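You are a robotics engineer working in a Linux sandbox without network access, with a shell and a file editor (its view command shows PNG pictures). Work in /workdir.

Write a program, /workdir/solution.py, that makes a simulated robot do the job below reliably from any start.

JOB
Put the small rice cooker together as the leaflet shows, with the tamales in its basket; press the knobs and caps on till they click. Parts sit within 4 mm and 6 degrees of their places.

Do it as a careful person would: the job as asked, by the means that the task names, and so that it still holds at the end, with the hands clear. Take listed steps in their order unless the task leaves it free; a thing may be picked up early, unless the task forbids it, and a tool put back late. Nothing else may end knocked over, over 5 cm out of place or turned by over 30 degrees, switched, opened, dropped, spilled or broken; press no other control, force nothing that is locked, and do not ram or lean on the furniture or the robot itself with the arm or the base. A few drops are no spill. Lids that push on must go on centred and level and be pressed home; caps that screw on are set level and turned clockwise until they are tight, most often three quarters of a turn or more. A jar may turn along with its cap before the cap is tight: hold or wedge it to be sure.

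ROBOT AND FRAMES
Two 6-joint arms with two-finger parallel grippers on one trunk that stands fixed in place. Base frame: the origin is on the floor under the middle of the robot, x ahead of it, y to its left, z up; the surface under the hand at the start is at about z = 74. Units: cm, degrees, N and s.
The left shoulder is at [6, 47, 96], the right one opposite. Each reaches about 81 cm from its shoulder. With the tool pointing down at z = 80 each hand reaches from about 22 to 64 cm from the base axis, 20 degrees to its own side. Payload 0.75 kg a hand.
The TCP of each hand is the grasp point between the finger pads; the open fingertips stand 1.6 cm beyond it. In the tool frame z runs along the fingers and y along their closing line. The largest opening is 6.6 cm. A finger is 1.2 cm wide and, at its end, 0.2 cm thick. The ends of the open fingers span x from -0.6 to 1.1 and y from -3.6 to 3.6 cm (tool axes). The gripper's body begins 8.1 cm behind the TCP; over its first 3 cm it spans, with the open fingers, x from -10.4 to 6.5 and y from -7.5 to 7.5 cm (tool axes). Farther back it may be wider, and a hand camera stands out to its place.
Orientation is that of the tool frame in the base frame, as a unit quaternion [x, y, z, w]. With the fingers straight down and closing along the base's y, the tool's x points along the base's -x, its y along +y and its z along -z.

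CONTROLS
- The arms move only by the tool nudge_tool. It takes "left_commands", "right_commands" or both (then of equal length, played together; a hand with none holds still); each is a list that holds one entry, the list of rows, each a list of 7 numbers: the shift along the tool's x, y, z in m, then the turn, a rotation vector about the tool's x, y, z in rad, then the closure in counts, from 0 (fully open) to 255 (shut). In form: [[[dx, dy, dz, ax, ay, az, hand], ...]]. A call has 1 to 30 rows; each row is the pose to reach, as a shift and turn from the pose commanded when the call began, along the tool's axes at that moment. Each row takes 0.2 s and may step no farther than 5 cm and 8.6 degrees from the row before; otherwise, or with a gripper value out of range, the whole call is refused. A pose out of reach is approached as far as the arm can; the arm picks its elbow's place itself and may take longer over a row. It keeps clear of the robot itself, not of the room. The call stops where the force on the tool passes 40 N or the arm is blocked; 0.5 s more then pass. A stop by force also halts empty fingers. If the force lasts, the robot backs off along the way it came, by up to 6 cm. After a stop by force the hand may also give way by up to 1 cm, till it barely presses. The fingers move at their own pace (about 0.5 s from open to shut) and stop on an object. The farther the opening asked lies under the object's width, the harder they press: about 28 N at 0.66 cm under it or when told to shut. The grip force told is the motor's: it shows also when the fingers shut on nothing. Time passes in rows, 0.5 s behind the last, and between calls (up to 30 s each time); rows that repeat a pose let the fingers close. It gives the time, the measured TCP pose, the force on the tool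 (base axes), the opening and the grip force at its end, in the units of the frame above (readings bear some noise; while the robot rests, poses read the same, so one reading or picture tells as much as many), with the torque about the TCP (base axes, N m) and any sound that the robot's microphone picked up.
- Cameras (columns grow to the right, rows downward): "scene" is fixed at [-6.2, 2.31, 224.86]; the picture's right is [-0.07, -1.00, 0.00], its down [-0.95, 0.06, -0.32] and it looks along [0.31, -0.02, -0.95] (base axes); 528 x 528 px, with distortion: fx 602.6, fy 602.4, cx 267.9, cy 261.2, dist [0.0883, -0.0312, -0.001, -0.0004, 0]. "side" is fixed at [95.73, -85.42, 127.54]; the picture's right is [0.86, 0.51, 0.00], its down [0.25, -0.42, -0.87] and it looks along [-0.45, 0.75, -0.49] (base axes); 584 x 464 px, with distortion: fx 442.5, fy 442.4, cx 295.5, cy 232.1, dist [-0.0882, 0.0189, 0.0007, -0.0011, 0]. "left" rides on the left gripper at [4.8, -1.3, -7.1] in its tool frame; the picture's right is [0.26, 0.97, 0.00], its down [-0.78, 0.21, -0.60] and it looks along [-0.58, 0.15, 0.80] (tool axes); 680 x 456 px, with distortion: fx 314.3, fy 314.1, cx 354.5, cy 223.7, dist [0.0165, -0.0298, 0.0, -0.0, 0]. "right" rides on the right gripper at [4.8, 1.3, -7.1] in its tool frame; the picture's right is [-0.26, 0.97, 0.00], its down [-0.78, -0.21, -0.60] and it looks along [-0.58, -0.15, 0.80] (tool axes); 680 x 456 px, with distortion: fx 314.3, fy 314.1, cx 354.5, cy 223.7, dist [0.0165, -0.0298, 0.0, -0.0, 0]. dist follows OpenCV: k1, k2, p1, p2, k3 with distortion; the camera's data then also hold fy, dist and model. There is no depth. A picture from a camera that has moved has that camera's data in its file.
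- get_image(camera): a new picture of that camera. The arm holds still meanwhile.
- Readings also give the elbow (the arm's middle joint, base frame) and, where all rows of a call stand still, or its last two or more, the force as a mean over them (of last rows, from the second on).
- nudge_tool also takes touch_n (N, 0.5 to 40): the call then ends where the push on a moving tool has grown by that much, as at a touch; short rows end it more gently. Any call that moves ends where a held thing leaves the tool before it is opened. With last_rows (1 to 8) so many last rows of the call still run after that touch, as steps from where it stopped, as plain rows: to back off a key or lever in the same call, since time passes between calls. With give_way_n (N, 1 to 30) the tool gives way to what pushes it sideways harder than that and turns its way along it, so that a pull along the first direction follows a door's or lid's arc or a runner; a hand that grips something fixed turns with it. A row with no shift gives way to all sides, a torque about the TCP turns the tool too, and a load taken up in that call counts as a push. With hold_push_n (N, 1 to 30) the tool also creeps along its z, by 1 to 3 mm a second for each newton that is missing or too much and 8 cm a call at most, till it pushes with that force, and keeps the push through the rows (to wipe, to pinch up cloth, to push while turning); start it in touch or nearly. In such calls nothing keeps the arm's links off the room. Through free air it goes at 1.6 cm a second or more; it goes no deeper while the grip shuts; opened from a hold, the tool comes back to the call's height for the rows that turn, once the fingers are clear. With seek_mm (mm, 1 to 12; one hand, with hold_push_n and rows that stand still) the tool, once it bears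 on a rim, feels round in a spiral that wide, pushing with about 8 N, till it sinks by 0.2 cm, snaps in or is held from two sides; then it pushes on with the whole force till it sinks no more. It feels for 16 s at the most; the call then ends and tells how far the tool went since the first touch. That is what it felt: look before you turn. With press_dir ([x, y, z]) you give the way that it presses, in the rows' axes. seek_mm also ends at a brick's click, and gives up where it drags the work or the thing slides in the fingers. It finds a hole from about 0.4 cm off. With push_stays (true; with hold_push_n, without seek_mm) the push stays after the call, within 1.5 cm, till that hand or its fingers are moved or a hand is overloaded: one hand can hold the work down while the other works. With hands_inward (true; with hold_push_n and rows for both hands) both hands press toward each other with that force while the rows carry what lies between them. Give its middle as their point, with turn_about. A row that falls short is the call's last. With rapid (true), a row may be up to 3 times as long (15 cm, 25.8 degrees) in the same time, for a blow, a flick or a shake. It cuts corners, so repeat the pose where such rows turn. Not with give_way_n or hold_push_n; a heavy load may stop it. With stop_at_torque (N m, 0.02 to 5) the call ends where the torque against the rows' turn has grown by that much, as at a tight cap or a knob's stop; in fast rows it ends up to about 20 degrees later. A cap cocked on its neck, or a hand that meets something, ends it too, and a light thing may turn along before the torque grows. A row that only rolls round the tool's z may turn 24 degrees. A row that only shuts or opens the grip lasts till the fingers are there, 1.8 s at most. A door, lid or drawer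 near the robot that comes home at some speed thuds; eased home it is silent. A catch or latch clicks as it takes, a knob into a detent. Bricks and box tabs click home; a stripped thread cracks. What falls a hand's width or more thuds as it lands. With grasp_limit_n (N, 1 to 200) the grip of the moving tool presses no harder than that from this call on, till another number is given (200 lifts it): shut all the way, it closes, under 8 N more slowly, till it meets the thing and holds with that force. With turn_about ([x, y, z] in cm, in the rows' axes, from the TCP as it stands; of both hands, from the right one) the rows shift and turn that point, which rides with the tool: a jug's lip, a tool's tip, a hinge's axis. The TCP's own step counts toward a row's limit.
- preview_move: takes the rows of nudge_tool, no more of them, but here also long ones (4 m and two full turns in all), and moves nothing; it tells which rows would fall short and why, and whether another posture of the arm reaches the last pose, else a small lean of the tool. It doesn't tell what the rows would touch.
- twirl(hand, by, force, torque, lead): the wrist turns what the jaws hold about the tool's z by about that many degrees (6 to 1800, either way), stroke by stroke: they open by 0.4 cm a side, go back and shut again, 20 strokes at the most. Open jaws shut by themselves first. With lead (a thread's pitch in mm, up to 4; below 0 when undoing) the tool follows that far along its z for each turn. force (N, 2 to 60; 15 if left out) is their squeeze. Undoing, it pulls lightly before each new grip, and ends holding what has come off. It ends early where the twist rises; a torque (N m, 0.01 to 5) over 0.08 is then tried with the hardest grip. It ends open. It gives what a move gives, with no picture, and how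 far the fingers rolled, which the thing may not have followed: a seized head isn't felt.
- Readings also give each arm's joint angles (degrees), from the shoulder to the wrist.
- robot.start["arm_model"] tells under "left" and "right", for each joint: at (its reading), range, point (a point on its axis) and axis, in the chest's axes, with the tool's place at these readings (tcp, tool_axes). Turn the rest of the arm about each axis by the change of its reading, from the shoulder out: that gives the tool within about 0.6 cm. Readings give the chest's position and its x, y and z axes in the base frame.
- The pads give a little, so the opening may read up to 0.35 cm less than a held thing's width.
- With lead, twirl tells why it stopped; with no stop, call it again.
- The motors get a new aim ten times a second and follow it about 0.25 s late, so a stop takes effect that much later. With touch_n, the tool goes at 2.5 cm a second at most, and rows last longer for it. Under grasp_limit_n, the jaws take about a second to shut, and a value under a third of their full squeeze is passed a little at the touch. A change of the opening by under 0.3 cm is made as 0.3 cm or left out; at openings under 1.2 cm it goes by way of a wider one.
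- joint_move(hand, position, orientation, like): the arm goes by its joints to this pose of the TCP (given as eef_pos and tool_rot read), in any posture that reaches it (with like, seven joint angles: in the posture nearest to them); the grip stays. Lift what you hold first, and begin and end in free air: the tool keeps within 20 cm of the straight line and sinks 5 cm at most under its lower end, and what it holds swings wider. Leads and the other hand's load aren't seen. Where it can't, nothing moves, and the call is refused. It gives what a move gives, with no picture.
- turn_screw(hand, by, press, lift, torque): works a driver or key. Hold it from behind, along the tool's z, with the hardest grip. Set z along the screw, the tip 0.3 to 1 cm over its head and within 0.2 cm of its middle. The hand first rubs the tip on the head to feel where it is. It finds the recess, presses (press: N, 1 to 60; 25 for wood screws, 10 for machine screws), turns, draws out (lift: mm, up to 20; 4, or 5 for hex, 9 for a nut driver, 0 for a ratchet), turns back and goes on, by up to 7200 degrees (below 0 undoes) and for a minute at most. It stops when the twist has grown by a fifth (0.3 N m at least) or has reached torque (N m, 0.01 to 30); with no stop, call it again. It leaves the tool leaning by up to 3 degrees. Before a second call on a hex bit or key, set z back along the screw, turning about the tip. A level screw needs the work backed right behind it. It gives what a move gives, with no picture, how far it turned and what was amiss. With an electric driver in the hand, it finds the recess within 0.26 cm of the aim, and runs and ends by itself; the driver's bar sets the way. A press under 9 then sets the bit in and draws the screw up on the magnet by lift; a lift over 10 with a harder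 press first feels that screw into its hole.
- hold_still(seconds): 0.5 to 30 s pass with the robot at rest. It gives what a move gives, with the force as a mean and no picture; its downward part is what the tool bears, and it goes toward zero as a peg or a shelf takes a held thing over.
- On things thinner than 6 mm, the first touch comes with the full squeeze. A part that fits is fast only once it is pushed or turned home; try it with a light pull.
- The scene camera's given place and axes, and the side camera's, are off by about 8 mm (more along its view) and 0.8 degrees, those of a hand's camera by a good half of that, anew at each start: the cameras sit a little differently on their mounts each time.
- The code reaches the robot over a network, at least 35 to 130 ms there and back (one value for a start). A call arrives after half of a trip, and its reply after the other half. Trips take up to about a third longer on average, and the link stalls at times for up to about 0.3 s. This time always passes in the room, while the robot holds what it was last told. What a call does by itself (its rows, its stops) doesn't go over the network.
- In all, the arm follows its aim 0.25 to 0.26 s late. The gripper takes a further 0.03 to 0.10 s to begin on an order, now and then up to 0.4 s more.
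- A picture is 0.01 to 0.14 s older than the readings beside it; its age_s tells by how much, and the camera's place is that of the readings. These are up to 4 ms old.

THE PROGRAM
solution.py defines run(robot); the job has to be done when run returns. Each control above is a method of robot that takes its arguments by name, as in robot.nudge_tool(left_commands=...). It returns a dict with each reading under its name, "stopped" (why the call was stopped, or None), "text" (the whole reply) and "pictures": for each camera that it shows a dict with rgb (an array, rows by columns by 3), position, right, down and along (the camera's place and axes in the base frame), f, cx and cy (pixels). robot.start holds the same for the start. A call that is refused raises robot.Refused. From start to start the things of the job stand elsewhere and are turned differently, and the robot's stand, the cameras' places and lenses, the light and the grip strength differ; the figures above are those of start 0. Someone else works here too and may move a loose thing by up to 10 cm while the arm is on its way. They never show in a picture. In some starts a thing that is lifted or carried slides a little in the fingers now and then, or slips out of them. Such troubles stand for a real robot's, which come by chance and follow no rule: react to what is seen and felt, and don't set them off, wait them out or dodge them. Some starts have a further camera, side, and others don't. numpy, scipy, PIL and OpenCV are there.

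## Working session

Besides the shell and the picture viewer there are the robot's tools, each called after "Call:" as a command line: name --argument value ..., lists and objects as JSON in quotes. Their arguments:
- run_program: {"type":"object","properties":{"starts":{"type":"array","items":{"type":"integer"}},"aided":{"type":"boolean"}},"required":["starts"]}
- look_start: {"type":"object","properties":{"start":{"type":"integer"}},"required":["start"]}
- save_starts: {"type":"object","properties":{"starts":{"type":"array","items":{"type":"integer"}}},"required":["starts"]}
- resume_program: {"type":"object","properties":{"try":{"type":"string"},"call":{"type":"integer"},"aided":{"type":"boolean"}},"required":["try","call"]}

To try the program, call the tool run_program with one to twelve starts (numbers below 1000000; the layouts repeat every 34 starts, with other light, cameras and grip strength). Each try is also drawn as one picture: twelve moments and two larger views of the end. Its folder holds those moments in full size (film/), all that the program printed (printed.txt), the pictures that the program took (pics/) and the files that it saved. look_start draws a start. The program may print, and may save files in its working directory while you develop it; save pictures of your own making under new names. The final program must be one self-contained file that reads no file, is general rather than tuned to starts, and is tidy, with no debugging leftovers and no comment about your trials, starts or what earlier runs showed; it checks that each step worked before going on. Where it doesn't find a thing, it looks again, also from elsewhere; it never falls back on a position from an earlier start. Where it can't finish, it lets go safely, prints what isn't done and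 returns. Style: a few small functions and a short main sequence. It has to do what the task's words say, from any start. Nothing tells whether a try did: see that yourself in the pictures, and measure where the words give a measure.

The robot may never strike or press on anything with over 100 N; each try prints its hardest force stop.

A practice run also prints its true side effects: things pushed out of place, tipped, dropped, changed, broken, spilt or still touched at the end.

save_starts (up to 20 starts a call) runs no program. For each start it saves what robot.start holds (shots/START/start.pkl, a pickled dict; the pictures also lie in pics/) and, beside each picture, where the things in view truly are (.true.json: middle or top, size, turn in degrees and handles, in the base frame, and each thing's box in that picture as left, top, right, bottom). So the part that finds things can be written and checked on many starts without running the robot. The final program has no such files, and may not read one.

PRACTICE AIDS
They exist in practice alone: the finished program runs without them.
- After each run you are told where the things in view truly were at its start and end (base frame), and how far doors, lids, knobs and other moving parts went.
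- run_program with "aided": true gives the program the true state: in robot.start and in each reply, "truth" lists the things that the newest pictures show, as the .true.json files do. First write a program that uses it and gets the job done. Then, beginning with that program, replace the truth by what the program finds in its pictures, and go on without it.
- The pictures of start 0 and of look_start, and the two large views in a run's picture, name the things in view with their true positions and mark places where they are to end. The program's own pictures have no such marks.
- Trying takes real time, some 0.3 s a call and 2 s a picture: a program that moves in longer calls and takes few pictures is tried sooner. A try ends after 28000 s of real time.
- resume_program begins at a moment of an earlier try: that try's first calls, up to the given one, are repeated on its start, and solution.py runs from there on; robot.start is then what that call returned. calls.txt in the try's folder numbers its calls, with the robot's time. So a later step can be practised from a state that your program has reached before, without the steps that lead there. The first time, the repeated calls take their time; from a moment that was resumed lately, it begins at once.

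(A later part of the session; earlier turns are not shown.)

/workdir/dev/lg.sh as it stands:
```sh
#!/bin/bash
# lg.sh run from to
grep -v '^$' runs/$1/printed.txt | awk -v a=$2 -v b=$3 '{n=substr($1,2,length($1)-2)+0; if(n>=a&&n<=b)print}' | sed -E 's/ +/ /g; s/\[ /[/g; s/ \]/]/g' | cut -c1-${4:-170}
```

```bash
cd /workdir; wc -l src/*; dev/lg.sh 040_start1114 470 690 200
```

```text
    80 src/a_geometry.py
   192 src/b_shapes.py
   145 src/c_vision.py
   159 src/d_belief.py
   204 src/e_arm.py
   225 src/f_find.py
   152 src/g_plan.py
   273 src/h_cell.py
   735 src/i_job.py
  2165 total
[470] down float valve 0.00 off [0.07 0. 0.08] t0.1 y0.0 hand [0.08 -0.01 -0.17] [0. 0.1 -0.1]
[473] cooker outer lid 0.7 132
[473] placed float valve 0.65/0.86 off [0.05 0.06 -0.01] t0.4 y0.0 | err [-0.04 0.01 0.78] T0 z1.1
[473] final float valve 0.23 off [0.05 0.07 0.] t0.2 y0.0 | err [-0.04 0. 0.79] T0 z1.1
[473] checkpoint 473 t=682
[473] plan vent cap right 0.36 True tilt 45.0 lean 0.0 0.0 -0.4 roll 0.0
[479] pick vent cap 0.58/0.71 | err [-0.21 0.16 -0.1] T0
[482] pick vent cap 0.55/0.53 | err [-0.2 0.15 -0.1] T0
[483] grip 2.78 27.0 [0.06 0.07 -0.06] [-1.5, 0.1, 2.3]
[485] held vent cap 0.56/0.54 | err [-0.15 0.08 -0.2] T0 hand [-0.04 -0. -0.05] [-0. -0.2 0.]
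[491] cooker body 0.71 293
[491] cooker outer lid 0.66 234
[491] held vent cap 0.58/0.50 | err [-0.04 0.02 -0.1] T1 hand [-0.02 -0.01 -0.03] [-0. -0.2 0.]
[491] over vent cap 0.00/0.50 off [-0.37 0.03 3.81] t0.3 y0.0 | err [0.01 0.12 0.77] T1 z6.2 hand [-0.02 -0.01 -0.03] [-0. -0.2 0.]
[494] cooker body 0.71 291
[494] cooker outer lid 0.63 235
[494] held vent cap 0.59/0.46 | err [-0.11 0.07 -0.08] T0 hand [-0.02 -0.01 -0.03] [-0. -0.2 0.]
[494] over vent cap 0.00/0.46 off [-0.04 0.08 2.63] t0.5 y0.0 | err [-0.05 0.17 0.79] T0 z5.0 hand [-0.02 -0.01 -0.03] [-0. -0.2 0.]
[497] peck [-0.05 0.1 0.37] of 0.9 F 3.2 [0.3, 1.0, 2.4]
[498] down vent cap 0.00 off [-0.01 0.02 0.01] t0.3 y0.0 hand [-0.02 -0.01 -0.03] [-0. -0.2 0.]
[499] heard snap
[499] push 8 [0.01 -0.04 -0.18] [-2.6, -3.7, 9.3]
[503] cooker outer lid 0.64 112
[503] placed vent cap 0.64/0.56 off [-0.01 -0.01 -0.01] t0.0 y0.0 | err [-0.02 0.08 0.75] T0 z2.4
[503] final vent cap 0.00 off [-0.01 0.01 -0.01] t0.2 y0.0 | err [-0.02 0.06 0.75] T0 z2.4
[503] checkpoint 503 t=724
[503] plan lid knob left 0.11 True tilt 40.0 lean 0.0 0.0 -0.1 roll 0.0
[508] pick lid knob 0.62/0.66 | err [-0.18 -0.36 -0.06] T0
[510] pick lid knob 0.56/0.57 | err [-0.18 -0.37 -0.06] T0
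[511] grip 3.67 27.1 [0.11 0.13 -0.02] [-6.9, -0.2, 3.8]
[513] held lid knob 0.55/0.62 | err [-0.12 -0.31 -0.13] T1 hand [-0.01 0. -0.] [-0. 0.2 0.]
[519] cooker body 0.69 246
[519] cooker outer lid 0.54 161
[519] cooker inner lid 0.54 64
[519] held lid knob 0.57/0.57 | err [-0. 0.01 -0.01] T0 hand [0.05 -0. -0.01] [-0.1 0.4 0.]
[519] over lid knob 0.00/0.57 off [-0.2 -0.04 3.77] t0.2 y0.0 | err [0.09 0.1 0.07] T0 z7.9 hand [0.05 -0. -0.01] [-0.1 0.4 0.]
[522] cooker body 0.67 245
[522] cooker outer lid 0.6 161
[522] cooker inner lid 0.52 62
[522] held lid knob 0.56/0.57 | err [-0.02 -0.05 -0.03] T1 hand [0.06 -0.01 -0.02] [-0.1 0.5 0.1]
[522] over lid knob 0.00/0.57 off [0.07 0.18 2.35] t0.5 y0.0 | err [0.06 0.03 0.05] T1 z6.4 hand [0.06 -0.01 -0.02] [-0.1 0.5 0.1]
[525] peck [0.07 -0.02 0.72] of 0.9 F 3.1 [1.8, -1.9, 4.2]
[526] peck [-0.03 -0.02 0.22] of 0.9 F 3.1 [3.3, -2.6, 4.2]
[527] down lid knob 0.00 off [-0.04 -0.02 0.16] t0.1 y0.0 hand [0.06 -0.01 -0.02] [-0.1 0.5 0.1]
[528] push 8 [0.03 0.01 0.12] [-9.9, 9.9, 9.2]
[529] heard snap
[529] push 15 [0.08 -0.02 -0.] [7.5, -7.2, 22.8]
[532] cooker body 0.67 237
[532] held outer lid 0.54/0.53 | err [-0.02 -0.07 -0.88] T0 dy1 hand [0.05 -0.01 0.] [-0. 0.5 0.1]
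[532] over outer lid 0.00/0.53 off [0.05 0.11 -0.03] t0.2 y0.7 | err [0.15 0.11 -0.83] T0 dy1 z0.2 hand [0.05 -0.01 0.] [-0. 0.5 0.1]
[535] cooker outer lid 0.63 68
[535] placed lid knob 0.64/0.48 off [0.05 0.06 0.02] t0.1 y0.0 | err [0.04 0.04 0.02] T0 z4.2
[535] final lid knob 0.00 off [0.06 0.08 0.01] t0.0 y0.0 | err [0.05 0.06 0.01] T0 z4.2
[535] checkpoint 535 t=783
[535] plan paddle holder right 0.0 True tilt 20.0 lean 0.0 0.0 0.0 roll 0.0
[540] pick paddle holder 0.64/0.61 | err [0.04 0.14 0.03] T0
[542] pick paddle holder 0.65/0.58 | err [0.06 0.15 0.01] T0
[543] grip 3.89 26.7 [0.07 -0.06 -0.1] [-3.3, -1.6, 4.8]
[545] held paddle holder 0.53/0.58 | err [0.04 0.17 -0.03] T1 hand [-0. -0.02 0.01] [0.4 -0.2 -0.1]
[546] TROUBLE the right arm was stopped: stopped in row 13 (right hand): the held thing left the tool; the commanded pose is now the measured one
[556] inspect paddle holder 0.50/0.18 | err [-2.24 -0.48 2.28] T0
[556] checkpoint 556 t=813
[556] plan paddle holder right 0.15 True tilt 40.0 lean 0.0 0.0 0.4 roll 0.0
[561] pick paddle holder 0.17/0.28 | err [-2.24 -0.48 2.28] T0
[561] TROUBLE the paddle holder is not where it was
[567] inspect paddle holder 0.52/0.11 | err [-2.21 -0.64 2.23] T0
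[567] checkpoint 567 t=828
[567] plan paddle holder right 0.55 True tilt 55.0 lean 0.0 0.0 -0.2 roll 0.0
[572] pick paddle holder 0.30/0.18 | err [-2.23 -0.63 2.19] T0
[572] TROUBLE the paddle holder is not where it was
[579] inspect paddle holder 0.53/0.12 | err [-2.26 -0.63 2.28] T0
[579] checkpoint 579 t=848
[579] plan paddle holder right 0.98 True tilt 70.0 lean 0.0 0.0 0.7 roll 0.0
[583] pick paddle holder 0.28/0.12 | err [-2.25 -0.62 2.32] T0
[583] TROUBLE the paddle holder is not where it was
[590] inspect paddle holder 0.53/0.12 | err [-2.24 -0.6 2.26] T0
[590] checkpoint 590 t=866
[590] plan paddle holder right 1.12 True tilt 45.0 lean 0.0 0.0 0.4 roll 0.0
[594] pick paddle holder 0.16/0.20 | err [-2.24 -0.6 2.26] T0
[594] TROUBLE the paddle holder is not where it was
[600] inspect paddle holder 0.53/0.12 | err [-2.21 -0.62 2.25] T0
[600] checkpoint 600 t=880
[600] plan paddle holder right 1.49 True tilt 15.0 lean 0.0 0.0 -0.1 roll 0.0
[604] pick paddle holder 0.22/0.22 | err [-2.21 -0.62 2.25] T0
[604] TROUBLE the paddle holder is not where it was
[610] inspect paddle holder 0.50/0.10 | err [-2.34 -0.65 2.32] T0
[610] checkpoint 610 t=895
[610] plan paddle holder right 1.54 True tilt 50.0 lean 0.0 0.0 0.1 roll 0.0
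[614] pick paddle holder 0.25/0.16 | err [-2.42 -0.66 2.33] T0
[614] TROUBLE the paddle holder is not where it was
[620] inspect paddle holder 0.52/0.12 | err [-2.31 -0.64 2.32] T0
[620] checkpoint 620 t=912
[620] plan paddle holder left 1.6 True tilt 70.0 lean 0.0 0.0 -0.4 roll 0.0
[625] pick paddle holder 0.15/0.16 | err [-2.31 -0.64 2.32] T0
[625] TROUBLE the paddle holder is not where it was
[633] inspect paddle holder 0.53/0.10 | err [-2.39 -0.68 2.38] T0
[633] checkpoint 633 t=935
[633] plan paddle holder right 1.92 True tilt 70.0 lean 0.0 0.0 -0.4 roll 0.0
[638] pick paddle holder 0.23/0.18 | err [-2.36 -0.66 2.32] T0
[638] TROUBLE the paddle holder is not where it was
[646] inspect paddle holder 0.50/0.09 | err [-2.38 -0.69 2.38] T0
[646] checkpoint 646 t=958
[646] plan paddle holder right 2.12 True tilt 70.0 lean 0.0 -0.0 0.8 roll 0.0
[650] pick paddle holder 0.19/0.02 | err [-2.38 -0.69 2.38] T0
[650] TROUBLE the paddle holder is not where it was
[656] inspect paddle holder 0.52/0.11 | err [-2.32 -0.63 2.33] T0
[656] checkpoint 656 t=974
[656] plan paddle holder right 2.76 True tilt 50.0 lean 0.0 -0.0 0.5 roll 0.0
[660] pick paddle holder 0.23/0.20 | err [-2.3 -0.63 2.32] T0
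[660] TROUBLE the paddle holder is not where it was
[667] inspect paddle holder 0.53/0.10 | err [-2.33 -0.64 2.31] T0
[667] checkpoint 667 t=992
[667] plan paddle holder right 2.69 True tilt 25.0 lean 0.0 -0.0 -0.0 roll 0.0
[671] pick paddle holder 0.22/0.05 | err [-2.4 -0.63 2.32] T0
[671] TROUBLE the paddle holder is not where it was
[678] inspect paddle holder 0.51/0.08 | err [-2.33 -0.64 2.32] T0
[678] checkpoint 678 t=1009
```

```bash
cd /workdir; cat src/h_cell.py src/f_find.py
```

```text
# ---------------------------------------------------------------- the robot at its table

# Spots for the left hand (mirrored for the right): x, y, z, azimuth and tilt.
REST, TUCKED = (22, 28, 106, -45, 0), (7, 19, 104, -88, 0)
TOUR = ((34, 20, 102, -45, 10), (20, 16, 102, -20, 0), (38, 6, 103, -10, 15), (45, 22, 104, -85, 15),
        (52, 42, 102, -40, 0), (36, 48, 101, -80, 10), (22, 46, 101, 0, 0))
# The heights over the table at which a part may lie that has fallen on the cooker.
FALLS = {"pot": (4.5, 11), "basket": (12.5,), "tamale": (14,), "inner lid": (17,), "outer lid": (17.5,)}


def around(point, reach):
    return np.maximum(point[:2] - reach, WHOLE_TABLE[0]), point[:2] + reach


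def spot(arm, x, y, z, azimuth, tilt):
    return joint_angles(inv(arm.shoulder) @ frame((x, y * arm.side, z), pointing(azimuth * arm.side, tilt)))


def visit(arm, place):
    """Goes straight to a spot high over the table."""
    for _ in range(3):
        with contextlib.suppress(Trouble):
            return arm.go([spot(arm, *place)])


class Cell:
    """The two arms, the things on the table and the belief that ties them together."""

    def __init__(self, robot):
        self.robot, self.belief, self.things, self.lost = robot, Belief(), [], set()
        self.mats = self.bounds = None
        self.arms = [Arm(robot, self.belief, name) for name in ("left", "right")]
        self.arms[0].partner, self.arms[1].partner = self.arms[::-1]
        self.overhead = self.belief.doubt(Node(camera_pose(robot.start["pictures"]["scene"])), spread(1, 0.8))

    def named(self, name):
        return [thing for thing in self.things if thing.name == name]

    def others(self, thing):
        return [other for other in self.things if other is not thing]

    def clearance(self, arm, q):
        """For stacks of joint angles: how far the arm and its load keep from everything."""
        centres, radii = arm.balls(q, arm.opening)
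        if arm.held:
            points, sizes = arm.held.shape.skin
            points = apply(arm.pose_at(q) @ inv(arm.tool.pose) @ arm.held.pose, points)
            centres, radii = np.concatenate([centres, points], 1), np.r_[radii, sizes]
        partner, sizes = arm.partner.balls(arm.partner.q, WIDEST)
        apart = np.linalg.norm(centres[:, :, None] - partner[sizes > 1.5], axis=3) - sizes[sizes > 1.5] - radii[:, None]
        return np.minimum(gaps(centres, radii, self.others(arm.held)), apart.min((1, 2)) - 3)

    def travel(self, arm, goal):
        """Takes the arm to these joint angles, round whatever is in the way."""
        if not np.isfinite(goal).all():
            raise Trouble(f"the {arm.name} arm cannot reach there")
        if np.abs(goal - arm.q).max() > 2:
            way = route(arm, goal, functools.partial(self.clearance, arm))
            if way is None:
                raise Trouble(f"the {arm.name} arm has no clear way")
            for stop in way:
                arm.go([stop])

    def withdraw(self, arm):
        self.travel(arm, spot(arm, *REST))

    def picture(self, arm=None):
        name = arm.name if arm else "scene"
        return self.robot.get_image(camera=name)["pictures"][name]

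    def align(self, arm, pictures):
        """Fits the camera's mount to the fingers, which stand out dark and sharp in the mean of its pictures."""
        mean = np.float32(np.mean([picture["rgb"] for picture in pictures], 0))
        view = View({**pictures[0], "rgb": mean}, arm.camera)
        fingers = Thing("fingers", np.eye(4), arm.tool, finger_edges(arm.opening))
        points, _, normals, _ = view.outline(fingers, [])
        shifts, steps = 0.1 * np.mgrid[-12:13, -12:13, -18:19].reshape(3, -1).T, []
        for batch in np.array_split(shifts @ arm.tool.pose[:3, :3].T, 25):
            pixels = view.project(points - batch[:, None])
            steps.extend(np.abs(sample(mean, pixels + 3 * normals) - sample(mean, pixels - 3 * normals)).sum((1, 2)))
        arm.camera.local = shifted(arm.camera.local, shifts[np.argmax(steps)])
        for _ in range(4):
            self.belief.fit([view], [fingers], [], (4, 2))

    def view(self, arm=None, picture=None):
        """A picture, a new one if none is given, from a hand or from overhead, less the arms."""
        view = View(picture or self.picture(arm), arm.camera if arm else self.overhead)
        for seen in self.arms:
            if seen is arm:
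                view.free = view.without([apply(arm.tool.pose, hull) for hull in finger_hulls(arm.opening)], 5)
            else:
                view.cover(*seen.balls(seen.q, seen.opening))
        return view

    def register(self, view):
        """Corrects the arm's model from one picture of known things, however far off it still is."""
        belief, things, before, outcomes = self.belief, self.things, self.belief.save(), []
        belief.follow([view])
        amounts = {thing: view.outline(thing, things)[3].sum() for thing in things if thing.name in BIG}
        seen = sorted((thing for thing in amounts if amounts[thing] > 30), key=lambda thing: -amounts[thing])
        for first in range(len(seen)):
            for thing in seen[first:] + seen[:first]:
                belief.lock(view, thing, things)
            belief.fit([view], seen, things, (10, 6, 3, 2))
            shares, sizes = np.array([view.support(thing, things) for thing in seen]).T
            outcomes.append((shares @ sizes / (sizes.sum() + 8), belief.save()))
            belief.restore(before)
            if outcomes[-1][0] > 0.55:
                break
        share, state = max(outcomes, key=lambda outcome: outcome[0], default=(0, before))
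        belief.restore(state if share > 0.42 else before)
        belief.follow([view])
        return share > 0.42

    def discover(self, name, views, least, slack=0.3, **where):
        """Adds the thing to the known ones if the views show it."""
        thing, score = find(name, views, self.things, **where)
        note("find", name, round(score, 2))  # DBG
        if score > least:
            self.things.append(thing)
            self.put(thing, thing.pose, slack)
        return score > least

    def put(self, thing, pose, slack=0.3):
        """Takes the thing to rest on the table in about this pose; a small one or the paddle that seems level is level."""
        tilt = looseness(thing.name)[0] / 2 if pose[2, 2] > 0.7 else 7
        if tilt > 1.9 and pose[2, 2] > np.cos(np.radians(4.5)):
            pose, tilt = upright(pose[:3, 3], heading(pose[:3, 0])), 0.5
        if thing.name == "paddle" and abs(pitch := angle(pose[:3, 2], EZ) - 90) < 6:
            axes = turn(unit(np.cross(pose[:3, 2], EZ)), pitch) @ pose[:3, :3]
            pose, tilt = frame(apply(pose, BLADE), axes) @ frame(-BLADE), 0.5
        thing.parent, thing.local = None, pose
        self.attach(thing, None, spread((slack, slack, 0.2), (tilt, tilt, 3)))
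        self.lost.discard(thing)

    def survey(self):
        """Calibrates the arms against the big parts on a tour of the table, and finds everything in its pictures."""
        belief, shots = self.belief, []
        for arm in self.arms:
            visit(arm, REST)
            visit(arm, TUCKED)
        overhead = self.view()
        self.discover("leaflet", [overhead], FAIR, 5, area=((64, -36), (86, 50)))
        for name in BIG:
            self.discover(name, [overhead], SURE, 5)
        belief.fit([overhead], self.things, self.things, (3, 2))
        for arm in self.arms:
            tour = []
            for place in (REST, *TOUR, REST):
                visit(arm, place)
                tour += [(arm.q, self.picture(arm))] if place in TOUR else []
            self.align(arm, [picture for _, picture in tour])
            now = arm.q
            for q, picture in tour:
                arm.stand(q)
                view = self.view(arm, picture)
                shots.append((arm, q, view, self.register(view)))
            arm.stand(now)
        for name in BIG:
            if not self.named(name):
                self.discover(name, [view for *_, view, good in shots if good], SURE)
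        for arm, q, view, _ in shots:
            now = arm.q
            arm.stand(q)
            self.register(view)
            arm.stand(now)
        belief.fit([overhead], self.things, self.things, (3, 2))
        views = [overhead] + [view for *_, view, _ in shots]
        for name in (*KINDS, "tamale", "tamale"):
            if name == "tamale" or name != "leaflet" and not self.named(name):
                self.discover(name, views, FAIR if name in FIXTURES else FAINT)
        self.mats = find_mats(views, self.things)
        taken = np.vstack([apply(thing.pose, thing.shape.corners[thing.shape.corners[:, 2] < 1])[:, :2] for thing in self.things])
        self.bounds = np.array([taken.min(0), taken.max(0)]).clip((24, -58), (72, 58))

    def track(self, views, thing, turns=()):
        """Finds the thing in the views, anywhere within its doubt, or else turned about its axis. Tells how well it fits."""
        belief, before, outcomes = self.belief, self.belief.save(), []
        for yaw in (0, *turns):
            for guides in ([], views, views[::-1][:1]):
                thing.local = thing.local @ upright((0, 0, 0), yaw)
                if turns:
                    belief.doubt(thing, [np.r_[0, 0, 0, 0.1 * thing.local[:3, 2]]], 1)
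                for view in guides:
                    belief.lock(view, thing, self.things)
                belief.fit(views, [thing], self.things, (4, 2.5), belief.grope(views, [thing], self.things))
                share = max(agreement([view], thing, self.things) for view in views)
                outcomes.append((agreement(views, thing, self.things) - abs(yaw) / 1000, share, belief.save()))
                belief.restore(before)
                if outcomes[-1][0] > 0.5:
                    break
        note("rolls", np.array([o[0] for o in outcomes])) if len(outcomes) > 3 else 0  # DBG
        _, share, state = max(outcomes, key=lambda outcome: outcome[0])
        belief.restore(state if share > FAINT else before)
        belief.follow(views)
        return share

    def orient(self, views, thing):
        """Turns a round thing about its axis to where its ribs or holes fit best."""
        start, period = thing.local, KINDS[thing.name].period

        def score(yaw):
            thing.local = start @ upright((0, 0, 0), yaw)
            return agreement(views, thing, self.things) - 0.01 * abs(yaw) ** 0.3

        thing.local = start @ upright((0, 0, 0), max(np.arange(-period / 2, period / 2, 2), key=score))

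    def refresh(self, views):
        """Fits everything that the views show near where it is believed to be."""
        for thing in self.things:
            if thing.parent is None:
                self.belief.doubt(thing, spread((0.03, 0.03, 0.005), (0.02, 0.02, 0.1 * (KINDS[thing.name].period > 0))), 1)
        self.belief.follow(views)
        seen = [thing for thing in self.things
                if thing.name != "leaflet" and max(view.support(thing, self.things, 4)[0] for view in views) > SURE]
        self.belief.fit(views, seen, self.things, (6, 3, 2))

    def attach(self, thing, parent, deviations):
        """From now on the thing moves with this node."""
        thing.local = inv(parent.pose) @ thing.pose if parent else thing.pose
        thing.parent = parent
        self.belief.doubt(thing, deviations * ([1] * 5 + [KINDS[thing.name].period > 0]) + 1e-3)

    def search(self, thing):
        """Finds a thing that is not where it was, from more and more places, which differ from time to time."""
        last, views, known = thing.pose[:3, 3], [], self.others(thing)
        levels = FALLS.get(thing.name, ())
        places = TOUR + self.belief.random.uniform(-1, 1, np.shape(TOUR)) * (3, 3, 1, 15, 4) + (0, 0, 1, 0, 4)
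        stops = sorted(itertools.product(self.arms, places), key=lambda stop: np.linalg.norm(
            apply(stop[0].pose_at(spot(stop[0], *stop[1])), (-10, 0, 25))[:2] - last[:2]))
        for count, (arm, place) in enumerate(stops, 1):
            with contextlib.suppress(Trouble):
                self.withdraw(arm.partner)
                if arm.opening < WIDEST - 0.3:
                    self.withdraw(arm)
                    arm.set_fingers(WIDEST)
                self.travel(arm, spot(arm, *place))
                views.append(self.view(arm))
                self.refresh(views[-1:])
            if count in (2, 4, 8, len(stops)) and views:
                areas = [(around(last, 14) if count < 8 else WHOLE_TABLE, 0.0)]
                areas += [(around(body.pose[:3, 3], 10), level) for body in self.named("body") if count > 2 for level in levels]
                present = [other for other in known if not other.rides_on(thing)]
                found, score = max((find(thing.name, views, present, area, fallen=thing.name in WATCHED, level=level)
                                    for area, level in areas), key=lambda option: option[1])
                note("search", thing.name, count, round(score, 2), found and found.pose[:3, 3], found and angle(found.pose[:3, 2], EZ).round())  # DBG
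                if score > (SURE if count < len(stops) else FAIR):
                    self.things = [*known, thing]
                    return self.put(thing, found.pose)
        raise Trouble(f"the {thing.name} is nowhere to be seen")

    def rests(self, part, near=(35, 0), ghosts=()):
        """Poses in which the part can be put down on a free place, level if it might tip; its own place first."""
        def all_over(mask, margin):
            return cv2.erode(np.uint8(mask), np.uint8(outside < margin), borderValue=0) > 0

        grid, options = table_grid(0.5), []
        free = gaps(grid[:, :, None] + np.outer((1.5, 7.5), EZ), 0.5, [*self.others(part), *ghosts], 0) > 1.5
        mat, safe = on_mats(self.mats, grid), np.all((grid[..., :2] > self.bounds[0]) & (grid[..., :2] < self.bounds[1]), 2)
        away, own = (np.linalg.norm(grid[..., :2] - point, axis=2) for point in (near, part.pose[:2, 3]))
        order = np.where(own == own.min(), 0, np.where(np.all(grid[..., :2] % 2 == 0, 2), away, np.inf))
        for stance in stances(part.name):
            standing = stance.odds == 1
            if standing != (part.pose[2, 2] > 0.7) and standing == (part.name in TOP_HEAVY):
                continue
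            for yaw in range(0, 360, 60 if standing and not KINDS[part.name].period else 30):
                outside = footprint(stance, yaw, 0.5)
                bare, covered = all_over(~mat, 1.5), all_over(mat, 1.5)
                costs = order + np.where(bare | covered | (part.name in BIG), 0, 6 if part.name == "tamale" else np.inf)
                fits = all_over(free, 0.2) & all_over(safe, min(6 - stance.width, 0) + 0.1) & np.isfinite(costs)
                options += [(cost, (x, y, TABLE + 0.4 * raised), yaw, stance)
                            for cost, (x, y, _), raised in zip(costs[fits], grid[fits], ~bare[fits])]
        return [upright(place, yaw) @ stance.pose for _, place, yaw, stance in sorted(options, key=lambda option: option[0])[:600]]
# ---------------------------------------------------------------- finding things

# mean and deviation of lightness, redness and blueness (see View.likeness)
WHITE = (0.40, -0.17, 0.23), (0.22, 0.10, 0.10)
GREY = (0.17, -0.16, 0.26), (0.20, 0.09, 0.10)
BLACK = (-1.15, -0.13, 0.28), (0.40, 0.15, 0.20)
GREEN = (-0.45, -0.60, -0.32), (0.45, 0.18, 0.18)
BLUE = (-0.20, -0.50, 0.62), (0.45, 0.17, 0.20)
RED = (-0.60, 0.85, 0.00), (0.45, 0.35, 0.25)
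ORANGE = (-0.30, 0.45, -0.55), (0.40, 0.20, 0.25)
MAIZE = (0.08, -0.02, -0.17), (0.32, 0.07, 0.08)
BARE = (-0.10, 0.00, -0.05), (0.60, 0.12, 0.15)

# Half length and half width from above, height, and the least turn after which it looks the same (0: round).
Kind = namedtuple("Kind", "colour length width height period")
KINDS = {
    "body": Kind(WHITE, 9.2, 9.2, 11.5, 360), "basket": Kind(GREEN, 8.3, 8.3, 5.0, 180),
    "pot": Kind(BLACK, 7.5, 7.5, 9.4, 0), "outer lid": Kind(WHITE, 8.9, 8.9, 2.4, 360),
    "inner lid": Kind(GREY, 8.4, 8.4, 1.0, 0), "drip cup": Kind(BLUE, 2.3, 2.3, 4.8, 0),
    "vent cap": Kind(GREEN, 1.45, 1.45, 1.7, 0), "button cap": Kind(ORANGE, 1.05, 1.05, 1.6, 0),
    "float valve": Kind(RED, 0.8, 0.8, 2.7, 0), "paddle holder": Kind(BLACK, 2.0, 2.0, 6.1, 0),
    "lid knob": Kind(BLACK, 1.9, 1.9, 2.2, 0), "paddle": Kind(GREY, 0.9, 0.9, 17.0, 180),
    "timer knob": Kind(GREY, 1.35, 1.35, 1.8, 0), "tamale": Kind(MAIZE, 3.9, 1.3, 2.2, 180),
    "leaflet": Kind(WHITE, 21, 21, 30, 360),
    "paddle socket": Kind(BLACK, 0.9, 0.9, 3.45, 0), "valve socket": Kind(BLACK, 0.5, 0.5, 1.0, 0),
}
BIG = ("body", "basket", "pot", "outer lid", "inner lid")
WATCHED = (*BIG, "tamale", "paddle")
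TOP_HEAVY = ("paddle", "float valve")
FIXTURES = ("leaflet", "paddle socket", "valve socket")
WHOLE_TABLE = (22, -68), (84, 68)
MAT = (16.5, 15.5)  # half length and half width
SURE, FAIR, FAINT = 0.4, 0.3, 0.22  # shares of an outline that lie on edges

# A way to rest on the table: the pose over the middle of its footprint, that footprint at some heights,
# the turns that have to be tried, and how likely it is.
Stance = namedtuple("Stance", "pose length width heights yaws odds")


def stances(name):
    kind = KINDS[name]
    if name == "leaflet":
        return [Stance(frame(rotation=turn(EY, 28.6)), 0, 0, [10], np.arange(-15, 16, 5), 1.0)]
    heights = np.arange(kind.height - 0.2, 1.5, -3.5) if name.startswith("paddle") else [kind.height - 0.2]
    yaws = np.arange(0, kind.period + 1e-3, 4 if name in BIG else 12)
    standing = Stance(np.eye(4), kind.length, kind.width, heights, yaws, 1.0)
    on_side = frame((-kind.height / 2, 0, kind.width), turn(EY, 90) @ turn(EZ, 90))
    lying = Stance(on_side, kind.height / 2, kind.width, [1.5 * kind.width], np.arange(0, 360, 15), 0.9)
    return [standing] if name in (*BIG, *FIXTURES, "tamale") else [standing, lying]


def oblong(stance):
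    return stance.length > stance.width + 1


def colour_maps(views, masks, colour, grid, heights):
    """For each place of the grid: how much the views see the colour at these heights, and how much they see."""
    sums = 0.0
    for view, mask in zip(views, masks):
        layers = np.float32(np.dstack([mask * view.likeness(colour), mask]))
        sharpness = np.minimum(view.focal[0] / np.linalg.norm(grid - view.pose[:3, 3], axis=2) / 8, 1) ** 2
        for height in heights:
            pixels = view.project(grid + height * EZ)
            sums += sample(layers, pixels) * (sharpness * view.shows(pixels) / len(heights) / len(views))[..., None]
    return np.float32(sums)


def footprint(stance, yaw, cell):
    """A small map of how far each cell lies outside the footprint."""
    reach = int((max(stance.length, stance.width) + 1.5) / cell)
    x, y = (np.dstack(np.mgrid[-reach:reach + 1, -reach:reach + 1][::-1] * cell) @ turn(EZ, yaw)[:2, :2]).transpose(2, 0, 1)
    return np.hypot((np.abs(x) - abs(stance.length - stance.width)).clip(0), y) - stance.width


def contrast(maps, outside, wall):
    """How much more of the colour lies on the footprint than just round it, wherever it is laid."""
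    inner, outer = (cv2.filter2D(maps, -1, np.float32(zone / zone.sum()))
                    for zone in ((outside < 0) & (outside > -wall), (outside > 0.3) & (outside < 1.4)))
    return inner[..., 0] / (inner[..., 1] + 0.02) - 0.8 * outer[..., 0] / (outer[..., 1] + 0.005)


def coloured_places(name, stance, views, masks, area, level):
    """The places, this high over the table, whose colours look most like the thing."""
    cell = 0.6 if name in BIG else 0.35
    grid = table_grid(cell, *area) + level * EZ
    maps = colour_maps(views, masks, KINDS[name].colour, grid, stance.heights)
    yaws = np.arange(0, 180, 10 if oblong(stance) else 180)
    scores = np.array([contrast(maps, footprint(stance, yaw, cell), 1.5 if name == "body" else 99) for yaw in yaws])
    best = scores.max(0)
    for _ in range(3 if name in BIG else 10):
        spot = np.unravel_index(best.argmax(), best.shape)
        if best[spot] > max(0.03, 0.25 * scores.max()):
            for reverse in (0, 180) if oblong(stance) and stance.odds < 1 else (0,):
                yield upright(grid[spot], yaws[scores[:, spot[0], spot[1]].argmax()] + reverse)
        best[np.linalg.norm(grid - grid[spot], axis=2) < max(3, stance.length)] = 0


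def all_places(area, cell, yaws):
    return (upright(spot, yaw) for spot in table_grid(cell, *area).reshape(-1, 3) for yaw in yaws)


class Guess:
    """A thing put on trial at some place, with the views that show that place best."""

    def __init__(self, name, stance, place, views, others):
        self.stance, self.anchor, self.large = stance, Node(place), name in BIG or name == "leaflet"
        self.thing, middle = Thing(name, stance.pose, self.anchor), place[:3, 3] + EZ * stance.heights[0] / 2
        self.views = sorted((view for view in views if view.shows(view.project(middle))),
                            key=lambda view: np.linalg.norm(view.pose[:3, 3] - middle) / view.focal[0])[:5]
        self.others = [other for other in others if np.linalg.norm(other.pose[:3, 3] - middle) < 25]
        self.score = self.slide(3.5 if self.large else 2.1, 21)

    def slide(self, reach, count):
        """Moves along the table to where the edges fit best, and tells how much speaks for that place."""
        steps = np.linspace(-reach, reach, count)
        slides = np.dstack([*np.meshgrid(steps, steps), np.zeros((count, count))]).reshape(-1, 3)
        score = np.zeros(len(slides))
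        for view in self.views:
            points, pixels, normals, weight = (column[::2] for column in view.outline(self.thing, self.others))
            if len(points):
                rates = np.stack([view.project(points + d) - pixels for d in np.eye(3)], 1)
                coarse = self.large and np.abs(rates[0]).max() > 5
                score += weight @ (view.edginess(pixels[:, None] + slides @ rates, normals, coarse)[0] - 0.2)
        score = cv2.GaussianBlur(score.reshape(count, count), (0, 0), 0.7)
        self.anchor.local = shifted(self.anchor.local, slides[score.argmax()])
        return score.max()

    def settle(self, deviations, reaches, widely=True):
        belief = Belief()
        belief.doubt(self.anchor, deviations)
        seen = self.views, [self.thing], self.others
        belief.fit(*seen, reaches, belief.grope(*seen) if widely else 0.0)

    def judge(self):
        """The fit's score, less what speaks against it: another colour, or a place that is taken."""
        def depth(points, others):
            return -min((other.shape.distance(apply(inv(other.pose) @ self.thing.pose, points)).min() for other in others), default=1)

        seen = self.views, self.thing, self.others
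        sure = [other for other in self.others if other.parent or other.name in ("body", self.thing.name)]
        apart = depth([[0, 0, min(KINDS[self.thing.name].height / 2, 3)]], self.others) < 0
        clash = depth(self.thing.shape.skin[0], sure) > 0.45
        return apart * self.stance.odds * agreement(*seen) - max(0.25 - tint(*seen), 0) - 0.2 * clash

    def refine(self):
        """Fits the thing as it rests on the table, and tells its score."""
        deviations = spread((0.6, 0.6, 0.2), looseness(self.thing.name) / (1 if len(self.views) > 1 else 3))
        self.settle(deviations, (7, 4) if self.large else (4,), not self.large)
        place, turns = self.anchor.local, []
        for yaw in [0] if oblong(self.stance) or self.thing.name == "leaflet" else self.stance.yaws:
            self.anchor.local = place @ upright((0, 0, 0), yaw)
            turns.append((self.slide(0, 1) if self.large else self.slide(1, 11), self.anchor.local))
        self.anchor.local = max(turns, key=lambda option: option[0])[1]
        self.settle(deviations, (5, 3, 2), not self.large)
        return self.judge()

    def lean(self):
        """Fits the thing as it may rest on a neighbour, aslant and higher up, and tells its score."""
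        self.anchor.local = shifted(self.anchor.local, EZ)
        for scale in (1, 1, 1, 0.5, 0.2):
            self.settle(scale * spread(1.2, 9), (5, 3))
        seen = sum(view.support(self.thing, self.others)[1] > 10 for view in self.views)
        return 0.8 * self.judge() * (seen > 1 and lowest(self.thing.name, self.thing.pose) > TABLE - 0.5)


def agreement(views, thing, others):
    """The share of the thing's outline that lies on edges, over the views; little outline counts for less."""
    shares, amounts = np.array([view.support(thing, others) for view in views] + [(0, 8)]).T
    return shares @ amounts / amounts.sum()


def tint(views, thing, others):
    """How much of the thing's colour lies just inside its outline."""
    inside = []
    for view in views:
        points, pixels, normals, weight = view.outline(thing, others)
        depth = np.maximum(0.4 * view.focal[0] / np.linalg.norm(points - view.pose[:3, 3], axis=1), 2.5)
        if np.any(weight == 1):
            inside.extend(view.likeness(KINDS[thing.name].colour, (pixels - depth[:, None] * normals)[weight == 1]))
    return np.mean(inside) if inside else 0.0


def lowest(name, pose):
    return apply(pose, SHAPES[name].corners)[:, 2].min()


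def looseness(name):
    """How far a thing may tilt (degrees) where it lies on the edge of a mat, and how far it may be turned."""
    return np.array([1, 1, 0]) * min(6, 9 / KINDS[name].length) + [0, 0, 10]


def find(name, views, others, area=WHOLE_TABLE, fallen=False, level=0.0):
    """The best guess for a thing that is none of the others, and its score. Goes by colour; failing that, by edges alone."""
    hulls = [apply(other.pose, hull) for other in others for hull in other.shape.hulls() if not level]
    masks, best, score = [view.without(hulls, 2) for view in views], None, 0.0
    trials = [(stance, coloured_places(name, stance, views, masks, area, level), 0.52) for stance in stances(name)]
    if name == "leaflet":
        trials = [(trials[0][0], all_places(area, 7, trials[0][0].yaws), 0.52)]
    elif name not in (*WATCHED, *FIXTURES):
        trials.append((trials[0][0], all_places(area, 4, [0]), SURE))
    for stance, places, enough in trials:
        if score < enough:
            guesses = sorted((Guess(name, stance, place, views, others) for place in places), key=lambda guess: -guess.score)
            for guess in guesses[:max(4, len(guesses) // 40)]:
                for fit in (guess.refine, guess.lean)[:1 + fallen]:
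                    if guess.views and score < 0.52 and (result := fit()) > score:
                        best, score = Thing(name, guess.thing.pose), result
    return best, score


def on_mats(mats, points):
    """Which of the points are over one of the mats."""
    return np.any([np.all(np.abs(apply(inv(mat), points)[..., :2]) < MAT, -1) for mat in mats], 0)


def find_mats(views, things):
    """The poses of the two mats: on either side, the oblong in which the least bare wood shows."""
    masks = [view.without([apply(t.pose, hull) for t in things for hull in t.shape.hulls()], 2) for view in views]
    grid, yaws = table_grid(1), range(-12, 13, 2)
    wood, seen = np.moveaxis(colour_maps(views, masks, BARE, grid, [0]), 2, 0)
    oblongs = [on_mats([upright((0, 0, 0), yaw)], table_grid(1, (-22, -22), (23, 23))) for yaw in yaws]
    scores = np.array([cv2.filter2D((0.35 * seen - wood) / (seen + 0.005), -1, np.float32(oblong), borderType=cv2.BORDER_CONSTANT)
                       for oblong in oblongs])
    bests = [np.unravel_index(np.argmax(scores * (side * grid[..., 1] > 15)), scores.shape) for side in (1, -1)]
    return [upright(grid[row, column], yaws[i]) for i, row, column in bests]
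```

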